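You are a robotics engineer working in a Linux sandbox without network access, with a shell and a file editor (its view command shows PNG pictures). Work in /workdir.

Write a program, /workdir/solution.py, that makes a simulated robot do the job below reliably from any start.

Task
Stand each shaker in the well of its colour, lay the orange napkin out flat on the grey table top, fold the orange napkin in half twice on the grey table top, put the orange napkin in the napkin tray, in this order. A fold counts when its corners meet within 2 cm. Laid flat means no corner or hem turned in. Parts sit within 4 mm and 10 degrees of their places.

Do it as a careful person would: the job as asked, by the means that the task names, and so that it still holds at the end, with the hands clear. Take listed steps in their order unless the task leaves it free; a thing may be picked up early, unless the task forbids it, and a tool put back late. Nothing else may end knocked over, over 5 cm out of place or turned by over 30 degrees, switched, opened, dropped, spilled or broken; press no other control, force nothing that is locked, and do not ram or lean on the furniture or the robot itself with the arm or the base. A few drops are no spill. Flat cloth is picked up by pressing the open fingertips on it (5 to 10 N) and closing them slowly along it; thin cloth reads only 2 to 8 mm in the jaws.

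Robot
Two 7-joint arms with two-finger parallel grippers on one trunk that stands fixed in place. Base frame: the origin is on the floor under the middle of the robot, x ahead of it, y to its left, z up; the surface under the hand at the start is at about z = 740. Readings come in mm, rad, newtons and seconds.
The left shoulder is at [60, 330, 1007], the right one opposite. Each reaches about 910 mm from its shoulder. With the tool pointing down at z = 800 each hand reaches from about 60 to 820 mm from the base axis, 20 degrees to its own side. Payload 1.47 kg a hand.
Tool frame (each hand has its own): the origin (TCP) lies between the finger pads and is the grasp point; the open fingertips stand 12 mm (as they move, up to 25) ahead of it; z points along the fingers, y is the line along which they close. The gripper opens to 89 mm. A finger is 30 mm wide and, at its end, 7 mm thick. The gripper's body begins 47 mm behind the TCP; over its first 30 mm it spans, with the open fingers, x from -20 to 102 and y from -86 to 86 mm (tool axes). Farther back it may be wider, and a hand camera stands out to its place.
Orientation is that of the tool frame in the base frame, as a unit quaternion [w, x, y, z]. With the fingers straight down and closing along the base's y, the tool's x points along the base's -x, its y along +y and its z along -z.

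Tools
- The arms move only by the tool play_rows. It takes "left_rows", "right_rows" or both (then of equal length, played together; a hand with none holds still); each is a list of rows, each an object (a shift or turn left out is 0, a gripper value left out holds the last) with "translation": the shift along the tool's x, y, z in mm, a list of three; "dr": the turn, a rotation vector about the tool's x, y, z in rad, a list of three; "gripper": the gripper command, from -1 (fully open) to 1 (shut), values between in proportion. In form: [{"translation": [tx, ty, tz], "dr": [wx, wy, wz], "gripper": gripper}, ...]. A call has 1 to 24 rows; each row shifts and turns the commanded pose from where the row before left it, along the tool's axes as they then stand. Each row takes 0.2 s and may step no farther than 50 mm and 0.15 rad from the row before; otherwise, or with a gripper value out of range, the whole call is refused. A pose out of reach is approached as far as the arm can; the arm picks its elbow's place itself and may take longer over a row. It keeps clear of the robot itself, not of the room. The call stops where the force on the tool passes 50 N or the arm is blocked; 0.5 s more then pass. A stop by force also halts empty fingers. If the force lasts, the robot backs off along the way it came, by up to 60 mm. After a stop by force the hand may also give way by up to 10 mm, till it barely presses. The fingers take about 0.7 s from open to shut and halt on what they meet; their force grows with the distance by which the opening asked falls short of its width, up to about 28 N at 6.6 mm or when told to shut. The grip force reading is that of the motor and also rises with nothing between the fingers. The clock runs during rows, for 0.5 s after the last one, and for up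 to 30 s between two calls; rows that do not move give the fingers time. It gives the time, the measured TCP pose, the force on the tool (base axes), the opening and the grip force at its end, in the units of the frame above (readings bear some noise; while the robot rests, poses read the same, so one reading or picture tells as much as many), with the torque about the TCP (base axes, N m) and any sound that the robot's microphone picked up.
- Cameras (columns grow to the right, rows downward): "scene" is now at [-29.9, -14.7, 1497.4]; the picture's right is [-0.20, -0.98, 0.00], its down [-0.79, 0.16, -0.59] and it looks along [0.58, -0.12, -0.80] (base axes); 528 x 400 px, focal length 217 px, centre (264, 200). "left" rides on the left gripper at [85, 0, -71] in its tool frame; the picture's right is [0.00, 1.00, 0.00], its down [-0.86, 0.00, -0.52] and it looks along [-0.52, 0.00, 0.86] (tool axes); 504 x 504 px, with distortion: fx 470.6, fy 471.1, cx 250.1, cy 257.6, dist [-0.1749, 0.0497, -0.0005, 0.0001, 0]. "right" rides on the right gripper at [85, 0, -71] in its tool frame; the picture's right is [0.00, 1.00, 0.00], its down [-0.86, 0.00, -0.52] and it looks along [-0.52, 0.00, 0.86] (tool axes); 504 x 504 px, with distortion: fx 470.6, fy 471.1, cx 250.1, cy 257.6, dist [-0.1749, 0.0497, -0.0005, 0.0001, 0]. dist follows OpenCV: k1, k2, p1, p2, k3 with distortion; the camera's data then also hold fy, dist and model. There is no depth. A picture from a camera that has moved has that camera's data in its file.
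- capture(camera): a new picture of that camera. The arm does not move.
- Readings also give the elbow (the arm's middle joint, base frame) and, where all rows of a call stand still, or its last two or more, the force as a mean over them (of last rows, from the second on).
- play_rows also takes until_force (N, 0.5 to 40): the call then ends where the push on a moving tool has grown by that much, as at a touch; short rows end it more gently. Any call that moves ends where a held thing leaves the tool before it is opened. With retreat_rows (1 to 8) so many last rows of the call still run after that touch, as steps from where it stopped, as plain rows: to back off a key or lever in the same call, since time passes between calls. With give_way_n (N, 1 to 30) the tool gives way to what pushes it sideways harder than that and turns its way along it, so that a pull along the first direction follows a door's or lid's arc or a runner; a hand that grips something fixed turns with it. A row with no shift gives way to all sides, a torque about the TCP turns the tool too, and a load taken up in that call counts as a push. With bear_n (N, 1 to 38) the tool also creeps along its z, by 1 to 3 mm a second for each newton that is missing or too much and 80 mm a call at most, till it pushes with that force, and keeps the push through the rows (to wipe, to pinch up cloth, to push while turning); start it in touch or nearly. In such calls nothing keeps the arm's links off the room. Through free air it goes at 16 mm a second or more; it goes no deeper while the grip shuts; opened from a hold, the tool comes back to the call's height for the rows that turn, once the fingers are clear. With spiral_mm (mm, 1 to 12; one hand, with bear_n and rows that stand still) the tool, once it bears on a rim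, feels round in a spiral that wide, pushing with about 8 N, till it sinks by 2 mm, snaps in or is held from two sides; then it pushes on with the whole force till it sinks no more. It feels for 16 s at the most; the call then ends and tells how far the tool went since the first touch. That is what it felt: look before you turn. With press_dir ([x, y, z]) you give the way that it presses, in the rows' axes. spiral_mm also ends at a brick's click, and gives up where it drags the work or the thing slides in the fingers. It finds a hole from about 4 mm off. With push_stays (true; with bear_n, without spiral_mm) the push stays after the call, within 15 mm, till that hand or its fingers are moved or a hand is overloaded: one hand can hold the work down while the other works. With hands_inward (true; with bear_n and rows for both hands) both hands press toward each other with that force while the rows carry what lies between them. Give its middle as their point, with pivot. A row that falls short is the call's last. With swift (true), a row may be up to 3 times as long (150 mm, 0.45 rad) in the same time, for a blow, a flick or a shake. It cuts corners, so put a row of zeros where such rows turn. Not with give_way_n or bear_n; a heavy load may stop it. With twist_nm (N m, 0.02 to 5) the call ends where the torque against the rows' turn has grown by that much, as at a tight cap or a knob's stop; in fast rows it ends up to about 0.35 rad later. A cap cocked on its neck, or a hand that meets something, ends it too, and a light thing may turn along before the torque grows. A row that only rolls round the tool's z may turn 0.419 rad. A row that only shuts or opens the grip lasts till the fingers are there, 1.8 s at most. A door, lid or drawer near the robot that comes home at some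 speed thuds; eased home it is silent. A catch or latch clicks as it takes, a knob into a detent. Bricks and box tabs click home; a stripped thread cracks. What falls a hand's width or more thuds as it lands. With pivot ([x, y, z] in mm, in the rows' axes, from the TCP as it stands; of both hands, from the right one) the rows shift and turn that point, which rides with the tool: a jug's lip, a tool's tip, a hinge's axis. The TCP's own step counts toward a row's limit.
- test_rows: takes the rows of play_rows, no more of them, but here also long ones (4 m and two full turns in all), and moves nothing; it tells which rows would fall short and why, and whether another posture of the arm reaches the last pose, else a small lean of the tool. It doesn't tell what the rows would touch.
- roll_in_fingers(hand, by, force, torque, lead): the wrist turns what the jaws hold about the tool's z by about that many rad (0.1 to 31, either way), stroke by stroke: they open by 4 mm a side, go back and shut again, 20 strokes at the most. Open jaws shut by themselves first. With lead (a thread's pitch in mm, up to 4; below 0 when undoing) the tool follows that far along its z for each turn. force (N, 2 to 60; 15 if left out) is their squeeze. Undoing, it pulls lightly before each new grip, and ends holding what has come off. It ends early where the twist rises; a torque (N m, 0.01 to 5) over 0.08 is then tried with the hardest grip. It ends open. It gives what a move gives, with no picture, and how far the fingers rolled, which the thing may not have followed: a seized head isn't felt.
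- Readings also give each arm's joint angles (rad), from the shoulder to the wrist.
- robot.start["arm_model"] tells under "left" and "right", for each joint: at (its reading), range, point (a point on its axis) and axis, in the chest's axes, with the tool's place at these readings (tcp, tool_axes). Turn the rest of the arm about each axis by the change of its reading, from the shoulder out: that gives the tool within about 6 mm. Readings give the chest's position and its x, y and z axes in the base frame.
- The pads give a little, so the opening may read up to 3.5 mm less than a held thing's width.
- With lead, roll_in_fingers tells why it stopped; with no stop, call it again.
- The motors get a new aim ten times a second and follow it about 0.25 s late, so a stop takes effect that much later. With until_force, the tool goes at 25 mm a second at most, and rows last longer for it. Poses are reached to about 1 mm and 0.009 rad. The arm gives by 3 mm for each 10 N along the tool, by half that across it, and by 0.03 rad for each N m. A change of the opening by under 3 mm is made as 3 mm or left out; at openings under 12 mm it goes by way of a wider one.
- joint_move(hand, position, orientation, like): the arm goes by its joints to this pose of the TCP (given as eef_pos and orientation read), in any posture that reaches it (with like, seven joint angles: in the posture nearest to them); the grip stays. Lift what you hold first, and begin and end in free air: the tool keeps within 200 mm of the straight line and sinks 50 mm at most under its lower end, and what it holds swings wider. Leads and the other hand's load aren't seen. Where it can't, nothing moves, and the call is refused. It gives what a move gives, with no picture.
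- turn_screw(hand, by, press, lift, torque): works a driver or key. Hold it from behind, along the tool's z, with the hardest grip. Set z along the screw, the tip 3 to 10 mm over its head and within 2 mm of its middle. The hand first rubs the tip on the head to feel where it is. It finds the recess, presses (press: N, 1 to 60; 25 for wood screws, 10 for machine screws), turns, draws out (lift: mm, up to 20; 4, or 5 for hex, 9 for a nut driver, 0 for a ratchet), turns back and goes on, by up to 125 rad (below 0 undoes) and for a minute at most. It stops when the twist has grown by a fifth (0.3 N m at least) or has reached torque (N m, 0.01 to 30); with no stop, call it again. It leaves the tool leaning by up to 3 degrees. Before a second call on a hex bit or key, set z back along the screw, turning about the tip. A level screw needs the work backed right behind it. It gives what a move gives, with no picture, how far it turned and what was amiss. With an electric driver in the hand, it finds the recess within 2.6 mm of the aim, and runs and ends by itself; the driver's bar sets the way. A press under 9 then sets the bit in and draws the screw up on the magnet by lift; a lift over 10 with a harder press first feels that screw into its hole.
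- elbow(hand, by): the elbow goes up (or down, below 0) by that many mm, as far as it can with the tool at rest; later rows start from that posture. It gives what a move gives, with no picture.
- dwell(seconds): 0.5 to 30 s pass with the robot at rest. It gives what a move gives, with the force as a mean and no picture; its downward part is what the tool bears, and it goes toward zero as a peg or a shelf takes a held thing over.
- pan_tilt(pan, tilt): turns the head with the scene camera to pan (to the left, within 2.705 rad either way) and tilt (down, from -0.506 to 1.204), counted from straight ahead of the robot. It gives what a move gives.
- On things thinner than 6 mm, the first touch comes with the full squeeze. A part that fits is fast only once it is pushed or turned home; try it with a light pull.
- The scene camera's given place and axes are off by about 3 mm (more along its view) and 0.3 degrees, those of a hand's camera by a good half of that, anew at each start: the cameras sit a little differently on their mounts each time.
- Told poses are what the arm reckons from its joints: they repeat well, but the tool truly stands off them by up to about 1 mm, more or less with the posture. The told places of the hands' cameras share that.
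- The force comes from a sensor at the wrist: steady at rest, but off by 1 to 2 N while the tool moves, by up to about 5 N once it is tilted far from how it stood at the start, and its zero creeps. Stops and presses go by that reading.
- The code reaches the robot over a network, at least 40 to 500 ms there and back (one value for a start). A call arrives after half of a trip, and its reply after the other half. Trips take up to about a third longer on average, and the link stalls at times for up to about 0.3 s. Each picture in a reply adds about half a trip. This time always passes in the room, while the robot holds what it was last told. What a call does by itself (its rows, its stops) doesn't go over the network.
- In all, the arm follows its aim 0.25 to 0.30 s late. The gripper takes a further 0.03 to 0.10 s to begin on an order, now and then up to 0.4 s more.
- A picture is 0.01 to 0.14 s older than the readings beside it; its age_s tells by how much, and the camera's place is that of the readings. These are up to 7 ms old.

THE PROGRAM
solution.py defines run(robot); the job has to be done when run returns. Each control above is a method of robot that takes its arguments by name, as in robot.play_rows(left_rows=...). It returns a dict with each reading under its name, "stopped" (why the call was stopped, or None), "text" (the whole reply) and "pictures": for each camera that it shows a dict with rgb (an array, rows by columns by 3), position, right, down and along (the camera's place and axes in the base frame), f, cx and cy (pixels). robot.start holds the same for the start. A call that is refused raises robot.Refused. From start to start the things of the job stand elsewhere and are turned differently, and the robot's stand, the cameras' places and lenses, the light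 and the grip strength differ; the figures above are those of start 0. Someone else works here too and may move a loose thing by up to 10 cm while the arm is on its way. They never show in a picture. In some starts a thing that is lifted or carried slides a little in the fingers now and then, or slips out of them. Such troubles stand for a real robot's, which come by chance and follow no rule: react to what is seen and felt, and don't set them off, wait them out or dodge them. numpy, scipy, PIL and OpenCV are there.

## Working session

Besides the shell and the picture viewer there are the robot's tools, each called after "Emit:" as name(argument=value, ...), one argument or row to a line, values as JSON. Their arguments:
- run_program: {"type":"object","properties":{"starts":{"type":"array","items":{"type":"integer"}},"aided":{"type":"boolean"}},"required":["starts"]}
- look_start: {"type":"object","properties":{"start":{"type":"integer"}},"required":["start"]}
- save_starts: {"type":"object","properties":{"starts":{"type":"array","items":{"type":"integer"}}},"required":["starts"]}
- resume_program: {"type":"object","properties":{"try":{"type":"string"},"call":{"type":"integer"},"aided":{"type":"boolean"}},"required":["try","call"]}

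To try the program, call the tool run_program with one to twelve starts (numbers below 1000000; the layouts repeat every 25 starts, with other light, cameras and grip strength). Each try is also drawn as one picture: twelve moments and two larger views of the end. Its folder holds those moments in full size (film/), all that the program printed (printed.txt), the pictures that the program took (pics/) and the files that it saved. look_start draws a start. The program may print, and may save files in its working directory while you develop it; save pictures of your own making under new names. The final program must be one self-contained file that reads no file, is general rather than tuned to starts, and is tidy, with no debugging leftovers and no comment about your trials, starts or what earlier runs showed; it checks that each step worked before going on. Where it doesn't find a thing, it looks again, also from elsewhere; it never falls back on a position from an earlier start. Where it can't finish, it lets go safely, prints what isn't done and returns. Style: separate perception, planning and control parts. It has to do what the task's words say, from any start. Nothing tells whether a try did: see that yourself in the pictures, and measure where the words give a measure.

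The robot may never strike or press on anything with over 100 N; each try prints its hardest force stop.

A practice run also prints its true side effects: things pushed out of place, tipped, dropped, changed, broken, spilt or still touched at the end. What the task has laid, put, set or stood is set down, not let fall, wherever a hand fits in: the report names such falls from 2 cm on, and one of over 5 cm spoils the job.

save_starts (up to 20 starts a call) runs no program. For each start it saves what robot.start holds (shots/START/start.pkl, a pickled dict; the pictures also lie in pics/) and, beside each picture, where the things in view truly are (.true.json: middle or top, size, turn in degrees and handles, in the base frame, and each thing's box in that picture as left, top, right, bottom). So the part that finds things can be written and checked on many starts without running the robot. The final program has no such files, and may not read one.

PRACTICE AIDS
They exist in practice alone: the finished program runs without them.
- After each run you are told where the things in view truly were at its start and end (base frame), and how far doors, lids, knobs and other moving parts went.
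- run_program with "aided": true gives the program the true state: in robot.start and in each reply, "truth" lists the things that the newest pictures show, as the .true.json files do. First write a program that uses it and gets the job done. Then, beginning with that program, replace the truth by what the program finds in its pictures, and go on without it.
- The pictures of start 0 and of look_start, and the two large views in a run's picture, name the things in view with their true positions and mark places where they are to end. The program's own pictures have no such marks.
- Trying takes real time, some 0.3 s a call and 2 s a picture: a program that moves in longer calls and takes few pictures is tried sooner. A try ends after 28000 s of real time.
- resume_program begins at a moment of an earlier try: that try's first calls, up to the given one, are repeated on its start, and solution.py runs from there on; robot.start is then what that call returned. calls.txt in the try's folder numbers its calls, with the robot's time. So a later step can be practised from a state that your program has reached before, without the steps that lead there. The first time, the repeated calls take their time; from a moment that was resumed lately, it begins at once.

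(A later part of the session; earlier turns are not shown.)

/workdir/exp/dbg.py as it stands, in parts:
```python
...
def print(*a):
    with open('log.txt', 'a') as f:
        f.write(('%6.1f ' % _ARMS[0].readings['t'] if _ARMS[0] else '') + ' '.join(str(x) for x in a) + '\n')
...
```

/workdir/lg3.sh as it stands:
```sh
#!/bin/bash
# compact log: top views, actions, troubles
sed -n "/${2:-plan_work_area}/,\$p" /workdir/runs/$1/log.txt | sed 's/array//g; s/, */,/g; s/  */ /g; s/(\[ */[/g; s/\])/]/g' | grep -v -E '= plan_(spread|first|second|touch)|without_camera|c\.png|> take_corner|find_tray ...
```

```bash
cd /workdir && grep -v -E "find_tray|survey" runs/076_start43/log.txt | head -32 | cut -c1-150; ./lg3.sh 076_start48 | cut -c1-140; ./lg3.sh 076_start33 | cut -c1-140; python3 - <<'EOF'
import numpy as np
for s in (43,48,33):
    L=[l for l in open(f'/workdir/runs/076_start{s}/joints.txt')]
    q=np.array([[float(x) for x in l[49:].replace('|',' ').split()[-20:]] for l in L])
    print(s,np.abs(q[:,[0,2,4,6,10,12,14,16]]).max(0), (np.abs(q[:,[0,2,4,10,12,14]]).max(1)>1.7).mean())
EOF
```

```text
   6.5 > stand_shakers call 2 []
  19.5 > slide_stand call 12 [0.3490658503988659]
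  64.1 > bring_home call 35 ['blue']
  96.7 > bring_home call 53 ['green']
 101.9 Trying again: the green shaker is not where it stood
 121.8 > bring_home call 72 ['black']
 153.4 > bring_home call 90 ['yellow']
 167.9    STOPPED stopped in row 6 (left hand): the held thing left the tool; the commanded pose is now the measured one
 167.9 Trying again: the yellow shaker has left the fingers
 188.4 = find_lying Slab(centre=array([736.7,  35.6]), yaw=1.0471975511965976, size=(64.0, 36.0), top=776.0)
 202.5 = find_lying Slab(centre=array([736.7,  35.6]), yaw=1.0471975511965976, size=(64.0, 36.0), top=776.0)
 202.5 = plan_stand_up None
 202.5 = plan_relay ('left', 64.0, array([732.9,  37.8, 770. ]), array([496.4,  32.5, 770. ]))
 202.5 > stand_up call 123 ['yellow']
 216.2 = find_lying Slab(centre=array([737.3,  34.2]), yaw=0.9773843811168246, size=(64.0, 36.0), top=776.0)
 216.2 = plan_stand_up None
 216.2 = plan_relay ('left', 64.0, array([733.6,  36.7, 770. ]), array([496.4,  32.5, 770. ]))
 254.4 = find_lying Slab(centre=array([500.3,  32.7]), yaw=1.0471975511965976, size=(64.0, 36.0), top=776.0)
 268.9 = find_lying Slab(centre=array([498.1,  31.5]), yaw=0.9773843811168246, size=(64.0, 36.0), top=776.0)
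 268.9 = plan_stand_up ('right', 36.0, array([504.8,  41.5, 772. ]), array([578.1,  -7.4, 784. ]))
 268.9 > stand_up call 157 ['yellow']
 283.2 = find_lying Slab(centre=array([501.2,  32.8]), yaw=0.9773843811168246, size=(64.0, 36.0), top=776.0)
 283.2 = plan_stand_up ('right', 36.0, array([507.9,  42.8, 772. ]), array([578.1,  -7.4, 784. ]))
 292.9 = lying_cap [517.9  60.8]
 327.9 > bring_home call 187 ['green']
 360.5 > bring_home call 205 ['red']
 390.2    STOPPED stopped in row 8 (left hand): it sank and bears again, or is held from two sides; the commanded pose is now the measured one
 393.0 > put_aside call 224 ['yellow']
 432.2 > bring_home call 249 ['yellow']
 483.5 > slide_stand call 280 [-0.3490658503988659]
 526.7 = plan_work_area Slab(centre=array([498., 116.]), yaw=0.0, size=(273.0, 273.0), top=740.0)
 526.7 = plan_stand_retreat None
 263.0 = plan_work_area Slab(centre=[490.,68.],yaw=0.0,size=(273.0,273.0),top=740.0)
 263.0 = plan_stand_retreat None
 273.6 n0273.png area 0.364 len [226.6 136.8 151. 165.9] gaps [15.4 22.9 27.6 13.2] dents [ 8.9 16. 23.7 19.2] rum 6206
 273.6 TRUTH [[406,-155,741],[416,-294,742],[513,-300,741],[493,-86,741]] 0.38 797.0
 273.6 > slide_napkin call 162 ['right']
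 295.2 n0295.png area 0.593 len [133.3 296.7 279.6 264.8] gaps [21.1 53.6 12.3 39.1] dents [31.1 26.8 13.6 20.8] rum 3750
 295.2 TRUTH [[366,-141,741],[399,-283,743],[612,-222,741],[504,23,741]] 0.61 788.0
 295.2 > hang_and_lay call 174 []
 378.1 n0378.png area 0.906 len [240.9 267.2 277.9 258.4] gaps [15.5 16.3 4.3 5.3] dents [9.4 4.3 1.2 4. ] rum 696
 378.1 TRUTH [[362,173,741],[382,-47,747],[641,-45,741],[607,228,741]] 0.91 755.0
 378.1 > hang_and_lay call 213 []
 464.2 n0464.png area 0.966 len [265.3 264. 274.2 272.3] gaps [ 8.9 14.1 8.3 2.8] dents [5.4 2.4 2.4 1.8] rum 19
 464.2 TRUTH [[360,200,741],[366,-54,748],[620,-64,741],[626,209,743]] 0.98 752.0
 471.3 = corner_flaws ([8.8,16.3,8.5,3.6],[0. ,5.7,0.9,1.8])
 471.3 > touch_up call 257 ['stroke',corner=0,gap=8)]
 488.5 > touch_up call 266 ['stroke',corner=1,gap=16)]
 502.7 > touch_up call 274 ['stroke',corner=2,gap=8)]
 532.8 n0532.png area 0.984 len [268.4 270.2 272.3 268.9] gaps [1.5 3. 2.9 1. ] dents [2. 1.5 1.5 1.7] rum 0
 532.8 TRUTH [[348,200,741],[354,-70,746],[626,-71,741],[619,204,743]] 0.99 748.0
 540.1 = corner_flaws ([1.2,4.9,2.6,0.7],[0. ,4.8,0. ,0.1])
 549.0 n0549.png area 0.984 len [268.9 270.3 271.9 269.2] gaps [1.4 3.2 2.6 0.9] dents [2.5 1.2 1.7 1.8] rum 0
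 549.0 TRUTH [[348,200,741],[354,-70,746],[626,-71,741],[619,204,743]] 0.99 748.0
 553.3 n0553.png area 0.986 len [269. 270.7 272.4 269. ] gaps [1.4 3.8 2.7 0.8] dents [2.2 1.8 1.6 1.8] rum 0
 553.3 TRUTH [[348,200,741],[354,-70,746],[626,-71,741],[619,204,743]] 0.99 748.0
 553.3 > make_fold call 298 []
 555.9 SWING right refused [ 364.7 -399.7 1125.4] [487.8 -54.3 870. ] [-0.3,-1.0,-0.0,2.5,0.2,1.1,-0.4]
 600.6 n0600.png area 0.493 len [271. 133.6 272.6 134.9] gaps [ 2.9 1.5 10.1 1.3] dents [2.1 1.1 1. 1.4] rum 70
 600.6 TRUTH [[425,205,743],[433,-66,747],[428,-72,743],[427,206,741]] 0.51 752.0
 603.7 n0603.png area 0.492 len [270.8 133.3 272. 135.4] gaps [3.1 1.5 9.9 0.6] dents [2.2 1.3 0.8 1.1] rum 66
 603.7 TRUTH [[425,205,743],[433,-66,747],[428,-72,743],[427,206,741]] 0.51 752.0
 608.0 n0608.png area 0.492 len [271.6 133.1 272.3 135.3] gaps [ 3.2 1.6 10.6 0.9] dents [2.2 1.3 0.9 1.1] rum 81
 608.0 TRUTH [[425,205,743],[433,-66,747],[428,-72,743],[427,206,741]] 0.51 752.0
 608.0 > flip_over call 318 []
 625.0 = corner_shift [2.2 6.4]
 637.3 n0637.png area 0.245 len [133.7 136.9 134.1 131.8] gaps [0.3 4. 2.3 0.7] dents [1.1 1.3 1.1 0.7] rum 1192
 637.3 TRUTH [[424,214,743],[430,210,755],[428,204,763],[425,214,741]] 0.27 763.0
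 637.3 > press_hem call 333 []
 670.0 n0670.png area 0.248 len [135.9 136.5 135.3 133.4] gaps [2.7 4.3 2. 2.8] dents [1. 1.1 1.3 1. ] rum 200
 670.0 TRUTH [[416,214,741],[421,215,743],[418,209,751],[418,215,741]] 0.26 754.0
 670.0 > put_in_tray call 351 []
 695.4 = trailing_angle -0.09660703873174104
 695.4 TRUTH tow [ 597.8 -101.5] [[509,25,742],[514,23,743],[507,17,750],[510,24,741]] 0.25 788.0
 695.4 true angle -0.14
 698.4 = trailing_angle -0.028843739912597144
 698.4 TRUTH tow [ 641. -146.8] [[544,-26,741],[548,-27,743],[541,-33,750],[544,-26,741]] 0.25 795.0
 698.4 true angle -0.07
 701.3 = trailing_angle 0.009332541832085095
 701.3 TRUTH tow [ 682.1 -190.3] [[574,-72,741],[578,-72,742],[571,-77,747],[575,-73,741]] 0.23 795.0
 701.3 true angle -0.01
 717.0 n0717.png area 0.253 len [140.2 134.1 134.1 138.7] gaps [3.4 3.3 4.6 1.6] dents [1.4 1.1 0.8 2.3] rum 389
 717.0 TRUTH [[642,-147,747],[646,-149,748],[641,-156,756],[641,-147,746]] 0.26 759.0
 717.0 > stand_shakers call 382 []
 154.3 = plan_work_area Slab(centre=[442.,-84.],yaw=0.0,size=(273.0,273.0),top=740.0)
 154.3 = plan_stand_retreat None
 163.4 n0163.png area 0.380 len [117.9 205.4 180.1 205.1] gaps [ 2.8 21.2 17.2 46.3] dents [18. 10.9 11.2 26.5] rum 6743
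 163.4 TRUTH [[353,-253,741],[361,-400,742],[493,-409,741],[452,-224,741]] 0.39 786.0
 163.4 > hang_and_lay call 113 []
 201.8 Trying again: the napkin's corner is not where it lay
 215.9 n0215.png area 0.427 len [145.8 232. 173.6 197.5] gaps [ 9.3 34.4 5.6 39.6] dents [17.3 22.1 19.7 27.9] rum 6976
 215.9 TRUTH [[352,-237,741],[361,-378,749],[518,-420,741],[461,-216,741]] 0.44 782.0
 215.9 > slide_napkin call 143 ['right']
 235.3 n0235.png area 0.551 len [149.7 233.8 227.3 239. ] gaps [ 0.6 17.5 19.9 35.2] dents [25.2 4.5 14.6 24. ] rum 5141
 235.3 TRUTH [[317,-212,741],[357,-374,750],[534,-326,741],[469,-106,741]] 0.56 791.0
 235.3 > slide_napkin call 155 ['right']
 254.8 n0254.png area 0.737 len [153.3 279.2 268.6 272.6] gaps [ 9. 19. 4.2 31.8] dents [23.3 4.7 2.2 18.2] rum 1163
 254.8 TRUTH [[319,-166,741],[396,-323,749],[618,-195,741],[480,2,741]] 0.74 785.0
 254.8 > hang_and_lay call 167 []
 322.3 n0322.png area 0.945 len [272. 268.2 263.3 268.7] gaps [ 9.4 12.1 9.3 36.3] dents [ 3. 1.7 4.1 26.1] rum 434
 322.3 TRUTH [[316,81,741],[307,-175,750],[562,-193,742],[559,28,748]] 0.93 755.0
 322.3 > hang_and_lay call 199 []
 384.3 n0384.png area 0.975 len [273.7 269.7 271.1 266.6] gaps [12.9 11.9 7. 12.6] dents [6.3 1.2 2.8 4.7] rum 0
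 384.3 TRUTH [[315,38,741],[321,-213,748],[579,-213,743],[571,42,749]] 0.98 751.0
 390.8 = corner_flaws ([12.1,10.4,7.1,14.3],[3.7,1.2,2.1,2.9])
 390.8 > touch_up call 235 ['stroke',corner=0,gap=12)]
 407.2 > touch_up call 244 ['stroke',corner=1,gap=10)]
 420.6 > touch_up call 252 ['stroke',corner=2,gap=7)]
 433.7 > touch_up call 260 ['stroke',corner=3,gap=14)]
 459.2 n0459.png area 0.991 len [268.4 269.7 274.8 270.6] gaps [1. 1.5 2.1 5.2] dents [1.4 1.9 1.3 1.8] rum 0
 459.2 TRUTH [[314,56,741],[321,-211,751],[594,-209,742],[584,60,750]] 0.99 751.0
 465.9 = corner_flaws ([-0.8,3.1,1.3,8. ],[1.5,5.7,1.2,6.3])
 465.9 > touch_up call 279 ['stroke',corner=3,gap=7)]
 488.3 n0488.png area 0.995 len [269.1 269.3 276.7 270.2] gaps [0.5 1.6 2.4 2.6] dents [1.9 1.1 1.2 1.8] rum 0
 488.3 TRUTH [[322,64,741],[325,-204,751],[597,-206,742],[595,67,748]] 0.99 751.0
 494.9 = corner_flaws ([-1.1,2.8,1.3,4.5],[1.3,5.7,1.2,4.4])
 501.3 n0501.png area 0.997 len [269.5 269.6 276.7 270.6] gaps [1.2 1. 2.6 3. ] dents [1.7 1.6 1.3 1.2] rum 0
 501.3 TRUTH [[322,64,741],[325,-204,751],[597,-206,742],[595,67,748]] 0.99 751.0
 505.2 n0505.png area 0.994 len [268.2 269.7 277. 269.9] gaps [1.1 1.3 3.6 2.8] dents [1.8 1.5 1.7 1.7] rum 0
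 505.2 TRUTH [[322,64,741],[325,-204,751],[597,-206,742],[595,67,748]] 0.99 751.0
 505.2 > make_fold call 302 []
 508.7 SWING left refused [ 365.1 400.2 1125. ] [462.6 47.6 870. ] [-0.3,-1.0,-0.0,2.5,0.2,1.1,-0.4]
 545.3 n0545.png area 0.501 len [270.8 135.8 276. 134.1] gaps [1.7 2.9 0.6 1.4] dents [1.2 1.1 1. 0.7] rum 0
 545.3 TRUTH [[375,53,743],[382,-215,752],[380,-217,741],[380,56,741]] 0.52 752.0
 548.0 n0548.png area 0.500 len [270.5 135.3 275.8 134.3] gaps [1.7 2.5 0.7 0.8] dents [0.9 1.6 0.6 0.6] rum 0
 548.0 TRUTH [[375,53,743],[382,-215,752],[380,-217,741],[380,56,741]] 0.52 752.0
 551.8 n0551.png area 0.499 len [270.7 135.7 275.2 133.9] gaps [1.7 2.8 1.4 1.2] dents [1.7 1.1 0.9 0.6] rum 0
 551.8 TRUTH [[375,53,743],[382,-215,752],[380,-217,741],[380,56,741]] 0.52 752.0
 551.8 > flip_over call 322 []
 566.8 = corner_shift [-1.5 0.3]
 578.4 n0578.png area 0.247 len [136.4 135.2 132.6 135. ] gaps [5.2 2.3 1.4 3.3] dents [1.4 0.5 0.5 2.4] rum 1009
 578.4 TRUTH [[376,55,744],[382,66,742],[379,47,763],[379,58,741]] 0.27 763.0
 578.4 > press_hem call 337 []
 608.8 n0608.png area 0.252 len [138.2 135.7 134.9 136.3] gaps [3.8 1.9 1. 4.7] dents [1.2 0.8 0.8 1.2] rum 105
 608.8 TRUTH [[376,53,743],[378,65,741],[377,54,748],[379,56,741]] 0.26 763.0
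 608.8 > put_in_tray call 355 []
 625.8 = trailing_angle 0.3337257033858423
 625.8 TRUTH tow [ 525.9 -258.6] [[389,-204,743],[387,-194,741],[386,-202,747],[391,-200,741]] 0.24 797.0
 625.8 true angle 0.38
 628.5 = trailing_angle 0.255753533692209
 628.5 TRUTH tow [ 570.5 -302.7] [[432,-239,743],[431,-229,741],[430,-237,747],[434,-236,741]] 0.23 804.0
 628.5 true angle 0.33
 631.9 = trailing_angle 0.11938423143060017
 631.9 TRUTH tow [ 612.3 -343.7] [[483,-256,742],[482,-246,741],[480,-253,745],[486,-254,741]] 0.23 804.0
 631.9 true angle 0.17
 646.6 n0646.png area 0.258 len [140.7 135.4 134.4 141.2] gaps [6.7 3. 0.5 0.6] dents [1. 0.8 0.8 0.8] rum 247
 646.6 TRUTH [[553,-317,747],[558,-309,746],[558,-314,753],[554,-317,746]] 0.27 765.0
 646.6 > stand_shakers call 384 []
43 [0.86 1.08 2.22 1.89 0.83 0.97 0.74 2.48] 0.028125
48 [2.81 2.28 1.34 2.01 2.57 2.41 0.87 2.45] 0.03125
33 [2.61 2.44 0.95 1.97 2.37 2.42 1.19 2.69] 0.10248447204968944
```

```bash
cd /workdir && ls && cat build.sh && wc -l src/*.py && cat src/i_run.py && cat src/a_head.py
```

```text
__pycache__
build.sh
camlib.py
colours.pkl
curl.py
ed.py
exp
heaps.py
last.sh
lay.py
lg.sh
lg2.sh
lg3.sh
lo.py
m0.png
m1.png
m2.png
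mkset.py
mont.py
offl.py
pics
r.png
runs
shots
show.py
sidev.sh
solution.py
src
src_bak1
src_bak10
src_bak2
src_bak3
src_bak4
src_bak5
src_bak6
src_bak7
src_bak8
src_bak9
start0
surv.py
t1.py
t10.py
t11.py
t12.py
t13.py
t2.py
t20.py
t21.py
t22.py
t3.py
t30.py
t31.py
t32.py
t33.py
t4.py
t40.py
t41.py
t42.py
t43.py
t44.py
t45.py
t46.py
t47.py
t48.py
t49.py
t5.py
t50.py
t51.py
t52.py
t6.py
t7.py
t8.py
t9.py
views.py
#!/bin/bash
cd /workdir; cat src/[a-y]_*.py "$@" > solution.py; python3 -m py_compile solution.py; date
   224 src/a_head.py
   383 src/b_percep.py
   223 src/c_napkin.py
   308 src/d_plan.py
   426 src/e_clothplan.py
   216 src/f_control.py
   254 src/g_shakers.py
   392 src/h_cloth.py
    21 src/i_run.py
   112 src/lib0.py
  2559 total


# ---- the whole job -----------------------------------------------------------------------------------

def run(robot):
    arms, world = Arms(robot), World()
    steps = [(stand_shakers, "standing each shaker in its well"),
             (do_napkin, "laying the napkin flat, folding it twice and putting it in the tray"),
             (stand_shakers, "checking that the shakers are still in their wells")]
    try:
        for hand in HANDS:
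            arms.swing(hand, *REST[hand])
        while steps:
            steps[0][0](arms, world)
            steps.pop(0)
        arms.rest()
    except (Trouble, robot.Refused) as trouble:
        print(f"Giving up: {trouble}. Not done: " + "; ".join(what for _, what in steps))
        for hand in HANDS:
            arms.set_gap(FULL_GAP if arms.position(hand)[2] > TRAVEL_Z else RELEASE_GAP, hand)
        arms.lift(60.0, *HANDS)
"""Stand the shakers in their wells, spread the napkin, fold it twice and lay it in the tray.

Lengths are in mm, angles in rad, forces in N; places are in the base frame unless named otherwise.
The file has five parts: geometry, perception, planning, control and the job's steps.
"""
import copy
import math
from contextlib import suppress
from dataclasses import dataclass, field, replace
from functools import lru_cache
from itertools import permutations, product, zip_longest

import cv2
import numpy as np
from scipy import ndimage
from scipy.optimize import linear_sum_assignment
from scipy.spatial import KDTree
from scipy.spatial.transform import Rotation

HANDS = ("left", "right")
TABLE_Z, TABLE_DEPTH = 740.0, 718.0

COLOURS = ("red", "yellow", "green", "black", "blue")   # the wells' order along the stand
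SHAKER_RADIUS, SHAKER_HEIGHT = 18.0, 64.0
CAP_HOLE_CIRCLE = 8.0                                   # radius on which six of a cap's seven holes lie
FILLING_SIZE, FILLING_OFFSET = (50.0, 34.0), 5.0        # the filling's middle lies this far toward the foot
STAND_SIZE = (288.0, 60.0)
STAND_TOP = TABLE_Z + 22.0
WELL_PITCH, WELL_RADIUS, RING_RADIUS = 56.0, 19.0, 25.3
WELL_FLOOR = TABLE_Z + 8.0
TRAY_SIZE, TRAY_WALL = (196.0, 196.0), 8.0
TRAY_RIM, TRAY_FLOOR = TABLE_Z + 24.0, TABLE_Z + 5.0
NAPKIN_SIDE = 273.0

FULL_GAP = 89.0
CAMERA_IN_TOOL = np.array([85.0, 0.0, -71.0])
CAMERA_PITCH = 0.546                                    # at this tilt of the tool its camera looks straight down
UP = np.array([0.0, 0.0, 1.0])


class Trouble(Exception):
    """A step did not work out as planned."""


# ======================================================================================================
# Geometry
# ======================================================================================================

def norm(v):
    return float(np.linalg.norm(v))


def unit(v):
    v = np.asarray(v, float)
    return v / (np.linalg.norm(v) + 1e-12)


def heading(angle):
    return np.array([math.cos(angle), math.sin(angle)])


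def azimuth(v):
    return math.atan2(v[1], v[0])


def left_of(v):
    return np.array([-v[1], v[0]])


def wrap(angle, period=2 * math.pi):
    return (angle + period / 2) % period - period / 2


def at_height(xy, z):
    """Points of the plan, given a height."""
    xy = np.asarray(xy, float)[..., :2]
    return np.concatenate([xy, np.full(xy.shape[:-1] + (1,), float(z))], axis=-1)


def turn_matrix(vector):
    return Rotation.from_rotvec(vector).as_matrix()


def turn_vector(matrix):
    return Rotation.from_matrix(matrix).as_rotvec()


def tool_frame(yaw, tilt=0.0):
    """Tool axes with the fingers down and the camera's side toward yaw; tilt swings the tips toward yaw."""
    out = at_height(heading(yaw), 0.0)
    z = out * math.sin(tilt) - UP * math.cos(tilt)
    x = out * math.cos(tilt) + UP * math.sin(tilt)
    return np.column_stack([x, np.cross(z, x), z])


def leaned(frame, toward, angle):
    """The frame with the tool's back end leaned toward a direction of the plan."""
    return turn_matrix(angle * at_height(left_of(unit(toward)), 0.0)) @ frame


def closing_yaw(direction, near):
    """Of the two yaws at which the fingers close along this direction, the one nearest to a given yaw."""
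    return near + wrap(azimuth(direction) + math.pi / 2 - near, math.pi)


def fingertip_pose(xy, height, frame):
    """The tool pose that has the shut fingers' tips at this height over the table."""
    return at_height(xy, TABLE_Z + height) - tip_length(0.0) * frame[:, 2], frame


def camera_pose(place, yaw=0.0, tilt=CAMERA_PITCH):
    """The tool pose that brings the hand's camera to this place."""
    frame = tool_frame(yaw, tilt)
    return np.asarray(place, float) - frame @ CAMERA_IN_TOOL, frame


def tip_length(gap):
    """How far the fingertips stand ahead of the TCP; the fingers swing on links."""
    return math.sqrt(61.6 ** 2 - (gap / 2 - 6.0) ** 2) - 36.1


def gripper_boxes(gap):
    """The gripper as boxes (low corner, high corner) in the tool frame; the fingers' boxes come first."""
    tip, inner = tip_length(gap), gap / 2
    elbow_y, elbow_z = np.interp(gap, [0, 44, 89], [54, 73, 87]), np.interp(gap, [0, 44, 89], [-35, -46, -64])
    half = [((-16, inner, tip - 9), (16, inner + 7.5, tip)),
            ((-16, inner, tip - 40), (16, inner + 14.5, tip - 8)),
            ((-16, inner + 1, -50), (16, inner + 17, tip - 40)),
            ((-16, max(inner - 10, 0), -50), (16, inner + 1, tip - 50))]
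    for share in (0.33, 0.66, 1.0):
        y = inner + 17 + share * (elbow_y - inner - 17)
        z = tip - 44 + (share - 0.33) * (elbow_z - tip + 44)
        half.append(((-9, y - 16, z - 22), (9, y, z)))
    boxes = []
    for low, high in half:
        boxes += [(low, high), ((low[0], -high[1], low[2]), (high[0], -low[1], high[2]))]
    boxes += [((-26, -53, -100), (26, 53, -47)), ((-38, -50, -250), (38, 50, -100)),
              ((-58, -16, -121), (-30, 16, -79)), ((72, -14, -101), (109, 14, -64))]
    return [(np.array(low, float), np.array(high, float)) for low, high in boxes]


@dataclass
class Slab:
    """An upright box on the table, such as the stand or the tray."""
    centre: np.ndarray
    yaw: float
    size: tuple
    top: float

    def point(self, along, across=0.0):
        axis = heading(self.yaw)
        return self.centre + along * axis + across * left_of(axis)

    def outline(self):
        """Points all round its edge."""
        shares = np.linspace(-0.5, 0.5, 17)
        return np.array([self.point(*np.multiply(pair, self.size)) for share in shares for end in (-0.5, 0.5)
                         for pair in ((share, end), (end, share))])

    def moved(self, shift, turn):
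        return replace(self, centre=self.centre + shift, yaw=self.yaw + turn)

    def distance(self, xy):
        """Signed distance in the plan from the outline."""
        axis = heading(self.yaw)
        offset = np.asarray(xy)[..., :2] - self.centre
        over = np.abs(np.stack([offset @ axis, offset @ left_of(axis)], -1)) - np.array(self.size) / 2
        return np.linalg.norm(np.maximum(over, 0), axis=-1) + np.minimum(over.max(-1), 0)


@dataclass
class Quad:
    """A four-sided outline in the plan; its corners run anticlockwise, side k from corner k to corner k + 1."""
    corners: np.ndarray

    @property
    def centre(self):
        return self.corners.mean(0)

    @property
    def sides(self):
        return np.roll(self.corners, -1, 0) - self.corners

    @property
    def lengths(self):
        return np.linalg.norm(self.sides, axis=1)

    def facing(self, direction):
        """The same outline, numbered so that side 0 is the one that faces this direction."""
        first = np.argmax([-left_of(unit(side)) @ direction for side in self.sides])
        return Quad(np.roll(self.corners, -first, 0))

    def diagonal(self, k):
        """The direction in which corner k points."""
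        return unit(self.corners[k] - self.corners[k - 2])


def well_of(stand, colour):
    return stand.point((COLOURS.index(colour) - 2) * WELL_PITCH)


class Grid:
    """A raster over the plan; rows run along x and columns along y."""

    def __init__(self, low, high, step):
        self.low, self.step = np.array(low, float), float(step)
        axes = [np.arange(a, b + step / 2, step) for a, b in zip(low, high)]
        self.xy = np.stack(np.meshgrid(*axes, indexing="ij"), -1)
        self.shape = self.xy.shape[:2]

    @classmethod
    def around(cls, centre, half, step):
        return cls(np.asarray(centre)[:2] - half, np.asarray(centre)[:2] + half, step)

    def place(self, cells):
        return self.low + np.asarray(cells, float) * self.step

    def read(self, layer, xy, order=1):
        """The layer's values at points of the plan; zero outside the raster."""
        cells = (np.asarray(xy, float)[..., :2] - self.low) / self.step
        values = ndimage.map_coordinates(layer.astype(np.float32), cells.reshape(-1, 2).T, order=order)
        return values.reshape(cells.shape[:-1])
```

```bash
cd /workdir && cat src/h_cloth.py
```

```text
# ---- napkin ------------------------------------------------------------------------------------------

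ROUNDS = 45


def locate_tray(arms, world):
    if tray := find_tray([look_down(arms, world.tray.centre)], world.table):
        world.tray = tray
    else:
        survey(arms, world)


def view_napkin(arms, world, yaw=0.0):
    """A top view of the whole napkin; where it isn't in view, it is looked for again."""
    for height in (500.0, 530.0, 560.0, 560.0):
        z = TABLE_Z + world.floor(world.napkin) + 1.5 + 2.5 * world.folds
        try:
            napkin = Napkin(look_down(arms, world.napkin, height, yaw), Grid.around(world.napkin, 290, 1.0), z)
        except Trouble:
            survey(arms, world)
            continue
        world.napkin = napkin.outline.min(0) / 2 + napkin.outline.max(0) / 2
        if not napkin.cut_off:
            return napkin
    raise Trouble("the napkin is not wholly in view")


def measure_napkin(arms, world):
    """A top view of the napkin, and its quad free of the camera's error."""
    yaws = (-0.9, 0.9)
    centre, views = world.napkin, []
    for yaw in yaws:
        world.napkin = centre
        views.append(view_napkin(arms, world, yaw=yaw))
    if norm(views[0].centre - views[1].centre) > 9.0:
        raise Trouble("the napkin has been moved")
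    return views[1], without_camera_error([view.quad for view in views], yaws)


def take_corner(arms, world, napkin, hand, corner, yaw, drawing=False):
    """Pinch one layer at a corner, after a close look at it. Returns how far in from the tip it is held."""
    kind = "top layer" if world.folds or napkin.spread > 0.8 else "all layers"
    for _ in range(3):
        arms.hover({hand: edge_pinch(corner.tip, corner.outward, yaw, TIP_PINCHES[kind], 1)})
        close = Napkin(arms.look(hand), Grid.around(corner.tip, 90, 0.7), napkin.z)
        seen = [c for c in close.corners if norm(c.tip - corner.tip) < 45 and c.outward @ corner.outward > 0.7]
        corner = max(seen, key=lambda c: c.sharpness - norm(c.tip - corner.tip) / 100, default=corner)
        if np.linalg.norm(close.outline - corner.tip, axis=1).min() > 12.0:
            raise Trouble("the napkin's corner is not where it lay")
        pinch = edge_pinch(corner.tip, corner.outward, closing_yaw(corner.outward, yaw), TIP_PINCHES[kind], 1, drawing)
        if pinch_cost(world, hand, pinch.start, pinch.yaw) == math.inf:
            raise Trouble("the napkin's corner cannot be taken where it now lies")
        arms.touch_down({hand: pinch}, world.floor(pinch.start))
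        arms.rub({hand: pinch}, 8.0)
        if arms.holds_cloth(hand, 1.3):
            arms.lift(8.0, hand)
            return TIP_PINCHES[kind][1]
        arms.rub({hand: pinch.reverse()}, 4.0)
        kind = "deeper"
    raise Trouble(f"the {hand} hand gets no hold on the napkin's corner")


def hem_poses(middle, yaw, span, height, yaws):
    """Both hands' poses at the ends of a held hem that lies square to this yaw."""
    return {hand: reaching_pose(hand, middle + SIDES[hand] * span / 2 * left_of(heading(yaw)), height, tool_frame(yaws[hand]))
            for hand in HANDS}


def pull_taut(arms, middle, yaw, span, yaws):
    """Part the hands by steps till the hem between them is taut. Returns the span at which it is just straight."""
    def tension():
        arms.move({hand: [Step(*pose), Step(rows=3)] for hand, pose in hem_poses(middle, yaw, span, 330.0, yaws).items()})
        return (arms.force("right") - arms.force("left"))[:2] @ left_of(heading(yaw)) / 2

    slack = tension()
    while span < 1.24 * NAPKIN_SIDE and all(map(arms.holds_cloth, HANDS)):
        span += 10.0
        pull = tension() - slack
        if pull > 1.2:
            return span - 2.0 - 1.5 * pull
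    return span


def hang_and_lay(arms, world, napkin, plan):
    """Take two corners, let the napkin hang from them and draw it down onto the work area."""
    area = world.work_area
    first, second = plan.corners
    world.hangs, world.tried = world.hangs + 1, [corner.tip for corner in plan.corners.values()]
    arms.make_way(second, plan.corners[first].tip)
    depths = {first: take_corner(arms, world, napkin, first, plan.corners[first], plan.yaws[first])}
    arms.carry_cloth([{first: aside_pose(arms.fingertips(first)[:2], arms.pose(first)[1], corner_point(plan.corners[second]))}], 25.0)
    depths[second] = take_corner(arms, world, napkin, second, plan.corners[second], plan.yaws[second], drawing=True)
    tips = {hand: arms.fingertips(hand)[:2] for hand in HANDS}
    away, aside = unit(tips[first] - tips[second]), arms.pose(first)[1]

    span = np.clip(norm(tips[first] - tips[second]), 180.0, 200.0)
    apart = np.clip(span - norm(tips[first] - tips[second]), 0.0, 40.0)
    start, start_yaw = (tips[first] + tips[second]) / 2, azimuth(tips["left"] - tips["right"]) - math.pi / 2
    hang = area.point(-plan.lead * 40.0)
    way = [{first: fingertip_pose(tips[first] + 0.75 * apart * away, 40.0, aside),
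            second: fingertip_pose(tips[second] - 0.25 * apart * away, 40.0, arms.pose(second)[1])}]
    for share, height in ((0.33, 170.0), (0.66, 280.0), (1.0, 330.0)):
        yaws = {hand: plan.yaws[hand] + share * (plan.laid_yaws[hand] - plan.yaws[hand]) for hand in HANDS}
        way.append(hem_poses(start + share * (hang - start), start_yaw + share * wrap(area.yaw - start_yaw), span, height, yaws))
    arms.carry_cloth(way, 30.0)
    span = pull_taut(arms, hang, area.yaw, span, plan.laid_yaws)

    is_diagonal = span > NAPKIN_SIDE
    length = NAPKIN_SIDE / math.sqrt(2) if is_diagonal else 0.5 * span + 115.0
    way = [hem_poses(area.point(plan.lead * (length - 122.0 - before)), area.yaw, span, max(height, 4.0), plan.laid_yaws)
           for before, height in laying_way(length, 65.0)]
    arms.carry_cloth(way[:1], 25.0)
    arms.carry_cloth(way[1:], 20.0)
    for hand in HANDS:
        arms.feel_down(hand, TABLE_Z + 15.0, 3.0)
    gap = max(depths.values()) + 8.0
    arms.rub({hand: Stroke(np.zeros(2), (gap / 2 + 2.0) * laid_outward(area, hand, plan.lead), plan.laid_yaws[hand], (0.0, gap))
              for hand in HANDS}, 6.0)
    arms.lift(30.0, *HANDS)
    world.laid_down(area.centre, [] if is_diagonal else [arms.fingertips(hand)[:2] for hand in HANDS])


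def inspect_corners(arms, napkin):
    """How far each corner of the open napkin is turned in and how high it stands, as seen from both sides."""
    across = -unit(napkin.quad.sides[0])
    arms.travel({hand: (at_height(napkin.centre + SIDES[hand] * 165.0 * across, TABLE_Z + 350.0), tool_frame(azimuth(SIDES[hand] * across)))
                 for hand in HANDS}, FULL_GAP)
    views = [Napkin(arms.look(hand), napkin.grid, napkin.z) for hand in HANDS]
    if any(view.cut_off or np.abs(view.quad.corners - napkin.quad.corners).max() > 14.0 for view in views):
        raise Trouble("the napkin has been moved")
    return corner_flaws(views, napkin.quad)


def bend_back(arms, hand, corner, outward, yaw):
    """Take a tip that curls up and turn it inward like a page: held upright, it is thereby bent the other way."""
    def at(depth, height, **options):
        return Step(*fingertip_pose(corner - depth * outward, height, tool_frame(yaw)), **options)

    arms.move({hand: [at(20, 30, gap=48.0), at(20, 4, rows=3), Step(gap=10.0, rows=2), Step(gap=0.0), Step()]})
    if arms.holds_cloth(hand):
        way = [at(*point) for point in BEND_WAY] + [Step(rows=4)] + [at(*point) for point in BEND_WAY[3:0:-1]]
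        arms.move({hand: way + [at(40, 44)]}, pace=14.0)
    arms.move({hand: [Step(gap=16.0), at(0, 45), at(-5, 70)]}, pace=14.0)


def touch_up(arms, world, napkin, job):
    """Work on a corner of the open napkin, after a close look at it; one that cannot be reached is left."""
    k, quad, outward = job.corner, napkin.quad, napkin.quad.diagonal(job.corner)
    cost, hand, yaw = corner_pinch(world, quad, k)
    if cost < math.inf:
        arms.make_way(other_hand(hand), quad.corners[k])
        arms.hover({hand: smoothing_stroke(quad.corners[k], outward, yaw, 0.0)})
        corner = hem_crossing(arms.look(hand), quad, k, napkin.z)
        if job.kind == "bend":
            bend_back(arms, hand, corner, outward, yaw)
        else:
            stroke = (smoothing_stroke if job.kind == "stroke" else unrolling_stroke)(corner, outward, yaw, job.gap)
            arms.touch_down({hand: stroke})
            arms.rub({hand: stroke}, 8.0)
            arms.lift(25.0, hand)
    world.touch_ups.append(job)


def slide_napkin(arms, world, napkin, hand, stroke):
    """Press the shut fingers on the napkin's leading edge and draw it along."""
    arms.make_way(other_hand(hand), min(stroke.start, stroke.end, key=lambda xy: SIDES[hand] * xy[1]))
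    arms.hover({hand: stroke})
    close = Napkin(arms.look(hand), Grid.around(stroke.start, 90, 1.0), napkin.z)
    if not close.grid.read(close.mask, stroke.start, order=0):
        raise Trouble("the napkin has been moved")
    arms.touch_down({hand: stroke}, 15.0)
    arms.rub({hand: stroke}, 6.0)
    arms.lift(25.0, hand)
    world.napkin = world.napkin + stroke.end - stroke.start


def trail_out(arms, world, hand):
    """Lay the napkin that hangs from one hand across the work area, so that it trails behind the hand."""
    area = world.work_area
    ahead = unit(area.point(-0.6, SIDES[hand]) - area.centre)
    frame = tool_frame(closing_yaw(ahead, arms.yaw(hand)))
    way = [reaching_pose(hand, area.centre + (160.0 - before) * ahead, max(height, 5.0), frame)
           for before, height in laying_way(330.0, 20.0)]
    arms.move({hand: [Step(*reaching_pose(hand, arms.fingertips(hand)[:2], 330.0, arms.pose(hand)[1]))]}, pace=30.0)
    arms.move({hand: [Step(*pose) for pose in way]}, pace=24.0)
    world.laid_down(area.centre)


def draw_out(arms, world, napkin):
    """Lift the napkin by one tip and trail it across the work area, which bares other corners."""
    plan = plan_draw(world, napkin)
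    if plan is None:
        raise Trouble("the napkin lies where no hand can take it")
    hand, tip, yaw = plan
    arms.make_way(other_hand(hand), min(tip.tip, world.work_area.point(0.0, -SIDES[hand] * 150.0), key=lambda xy: SIDES[hand] * xy[1]))
    take_corner(arms, world, napkin, hand, tip, yaw)
    trail_out(arms, world, hand)
    let_go(arms, world)


def let_go(arms, world):
    """Lay down whatever the hands still hold, and open them."""
    empty = [hand for hand in HANDS if not arms.holds_cloth(hand)]
    holding = [hand for hand in HANDS if hand not in empty]
    if empty:
        arms.set_gap(48.0, *empty)
        arms.lift(40.0, *empty)
    if len(holding) == 1 and arms.fingertips(holding[0])[2] > TABLE_Z + 35.0:
        arms.make_way(empty[0], world.work_area.point(0.0, SIDES[empty[0]] * 150.0))
        trail_out(arms, world, holding[0])
    if holding:
        arms.move({hand: [Step(arms.position(hand) - max(arms.fingertips(hand)[2] - TABLE_Z - 10.0, 0.0) * UP)] for hand in holding}, pace=20.0)
        arms.set_gap(48.0, *holding)
        arms.lift(40.0, *holding)


def open_up(arms, world, napkin):
    """Hang the napkin from two corners; while none are surely in view, it is slid about, which draws its pleats out."""
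    plan, goal = plan_spread(world, napkin), world.work_area.centre
    if not world.folds and world.slides < 2 and (plan is None or plan.doubt > SURE_PAIR and napkin.spread < 0.6):
        world.slides += 1
        if norm(goal - napkin.centre) < 60.0:
            goal = goal + 60.0 * unit(min(napkin.corners, key=lambda corner: corner.doubt, default=napkin.blunt_corner(0)).outward)
        if slide := plan_slide(world, napkin, goal):
            return slide_napkin(arms, world, napkin, *slide)
    return hang_and_lay(arms, world, napkin, plan) if plan else draw_out(arms, world, napkin)


def flatten(arms, world, napkin):
    """Take one step toward a flat napkin in the work area. Returns whether it lay so already."""
    goal = world.work_area.centre
    jobs = plan_touch_ups(world, napkin, *inspect_corners(arms, napkin)) if is_spread(napkin) else None
    cramped = any(corner_pinch(world, napkin.quad, job.corner)[0] == math.inf for job in jobs or [])
    if jobs is not None and norm(goal - napkin.centre) > (8.0 if cramped else 40.0) and (slide := plan_slide(world, napkin, goal)):
        slide_napkin(arms, world, napkin, *slide)
    elif jobs:
        for job in jobs:
            touch_up(arms, world, napkin, job)
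    elif jobs is None or wavy_corners(napkin, 8.0 + min(world.hangs, 3)).any():
        open_up(arms, world, napkin)
    else:
        return True
    return False


def come_down(arms, world, napkin, strokes):
    """Set the fingertips on the napkin where their strokes start, after a look that shows it unmoved."""
    for hand in set(HANDS) - set(strokes):
        arms.make_way(hand, napkin.centre)
    arms.hover(strokes)
    hand = next(iter(strokes))
    if not napkin.is_unmoved(arms.look(hand)):
        raise Trouble("the napkin has been moved")
    arms.touch_down(strokes, world.floor(strokes[hand].start))


def make_fold(arms, world, napkin, fold):
    """Make the first fold."""
    middle = np.mean([pinch.start for pinch in fold.pinches.values()], axis=0)
    come_down(arms, world, napkin, fold.pinches)
    arms.rub(fold.pinches, 8.0)
    if not all(map(arms.holds_cloth, HANDS)):
        arms.rub({hand: pinch.reverse() for hand, pinch in fold.pinches.items()}, 4.0)
        raise Trouble("the fingers get no hold on the line of the fold")

    ahead = heading(azimuth(fold.lead) + fold.turn)

    def poses(point, height, turn, lean=0.0):
        spin = turn_matrix(turn * UP)[:2, :2]
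        return {hand: reaching_pose(hand, point + spin @ (pinch.start - middle), height, leaned(tool_frame(pinch.yaw + turn), ahead, lean))
                for hand, pinch in fold.pinches.items()}

    way = [poses(fold.end - before * ahead, max(height, 8.0), fold.turn, fold.lean * np.interp(height, (0, 25, 55), (1, 0.67, 0)))
           for before, height in laying_way(FOLD_HANG, 50.0)]
    arms.carry_cloth([poses(middle, FOLD_HANG + 15.0, 0.0), way[0]], 20.0)
    arms.carry_cloth(way[1:], 16.0)
    leaving = [poses(fold.end + beyond * ahead, height, fold.turn, fold.lean) for beyond, height in ((28.0, 22.0), (36.0, 60.0))]
    arms.move({hand: [Step(gap=18.0), Step(rows=2), *(Step(*waypoint[hand]) for waypoint in leaving)] for hand in HANDS}, pace=10.0)
    world.napkin, world.creases, world.hangs, world.tried = fold.end - 50.0 * ahead, [ahead], 0, []


def sweep_up(arms, world, napkin, hand, pinch, thickness):
    """Take all layers at an edge of the folded napkin; in the jaws they must read this thick."""
    come_down(arms, world, napkin, {hand: pinch})
    arms.rub({hand: pinch}, 9.0)
    world.misses = 0 if arms.holds_cloth(hand, thickness) else world.misses + 1
    if world.misses:
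        arms.rub({hand: pinch.reverse()}, 4.0)
        raise Trouble("the fingers do not hold all layers of the napkin")


def flip_over(arms, world, napkin, flip):
    """Make the second fold; before the end is laid down, a look shows where the other end now lies."""
    hand = flip.hand
    sweep_up(arms, world, napkin, hand, flip.pinch, 3.5)
    arms.carry_cloth([{hand: flip.pose(*point)} for point in FLIP_RISE], 14.0)
    arms.move({hand: [Step()]})
    shift = flip.correction(corner_shift(arms.look(hand), flip.strip, [2, 3], napkin.z))
    arms.carry_cloth([{hand: (position + shift, frame)} for position, frame in (flip.pose(*point) for point in FLIP_FALL)], 14.0)
    arms.move({hand: [Step(position + shift, frame, gap, rows=2) for position, frame, gap in flip.leaving()]}, pace=10.0)
    world.napkin, world.hem_pressed = flip.strip.centre + NAPKIN_SIDE / 4 * flip.ahead, False
    world.creases.append(-flip.ahead)


def press_hem(arms, world, napkin):
    """The second fold's pinch leaves the top hem standing up: stroke it out, crease it the other way and smooth it."""
    if plan := plan_hem_press(world, napkin.quad):
        hand, outward = plan
        come_down(arms, world, napkin, {hand: outward})
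        for stroke in (outward, outward.reverse(), outward):
            arms.rub({hand: stroke}, 6.0)
        arms.lift(40.0, hand)
    world.hem_pressed = True


def put_in_tray(arms, world, napkin, tow):
    """Slide the folded napkin over the tray's rim by its closed corner; lifted clear, it would fall open."""
    hand, twist = tow.hand, 0.0
    sweep_up(arms, world, napkin, hand, tow.pinch, 1.3)
    arms.lift(18.0, hand)
    for before in tow.stations:
        arms.carry_cloth([{hand: tow.pose(before, twist)}], 16.0)
        if before in TRAY_CHECKS:
            twist = np.clip(twist - trailing_angle(arms.look("scene"), arms.fingertips(hand)[:2], tow.ahead), -0.8, 0.8)
            arms.carry_cloth([{hand: tow.pose(before, twist)}], 16.0)
    arms.move({hand: [Step(gap=24.0), Step(rows=2)]})
    arms.lift(60.0, hand)
    world.napkin = world.tray.centre


def fold_further(arms, world):
    """Make the fold that is due."""
    napkin, quad = measure_napkin(arms, world)
    plan, make = ((plan_first_fold, make_fold), (plan_second_fold, flip_over))[world.folds]
    if fold := plan(world, quad):
        make(arms, world, napkin, fold)
    else:
        open_up(arms, world, napkin)


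def napkin_round(arms, world):
    """Look, and do what is due next for the napkin. Returns whether it lies folded in the tray."""
    if world.folds == 2 and world.hem_pressed:
        locate_tray(arms, world)
    napkin = view_napkin(arms, world)
    if is_spread(napkin):
        world.creases = []
    if not world.folds:
        if flatten(arms, world, napkin):
            fold_further(arms, world)
    elif not is_folded(napkin, world.folds, 18.0 if world.floor(napkin.centre) else 11.0):
        (open_up if world.folds == 1 else draw_out)(arms, world, napkin)
    elif world.folds == 1:
        fold_further(arms, world)
    elif not world.hem_pressed:
        press_hem(arms, world, napkin)
    elif overhang(world, napkin) > 0.0 and (tow := plan_tow(world, napkin)):
        put_in_tray(arms, world, napkin, tow)
    elif overhang(world, napkin) > 12.0:
        draw_out(arms, world, napkin)
    else:
        return True
    return False


def make_room(arms, world):
    """Choose the work area. A stand that is in the napkin's way is slid off; it is put back when the napkin is done."""
    for _ in range(3):
        world.work_area = plan_work_area(world)
        shift = plan_stand_retreat(world)
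        if shift is None:
            return
        try:
            slide_stand(arms, world, shift, 0.0)
        except Trouble as trouble:
            print(f"Trying again: {trouble}")
            free_hands(arms)
        survey(arms, world)


def do_napkin(arms, world):
    make_room(arms, world)
    for _ in range(ROUNDS):
        try:
            if napkin_round(arms, world):
                return
        except Trouble as trouble:
            print(f"Trying again: {trouble}")
            let_go(arms, world)
    raise Trouble("the napkin does not get folded and into the tray")
```

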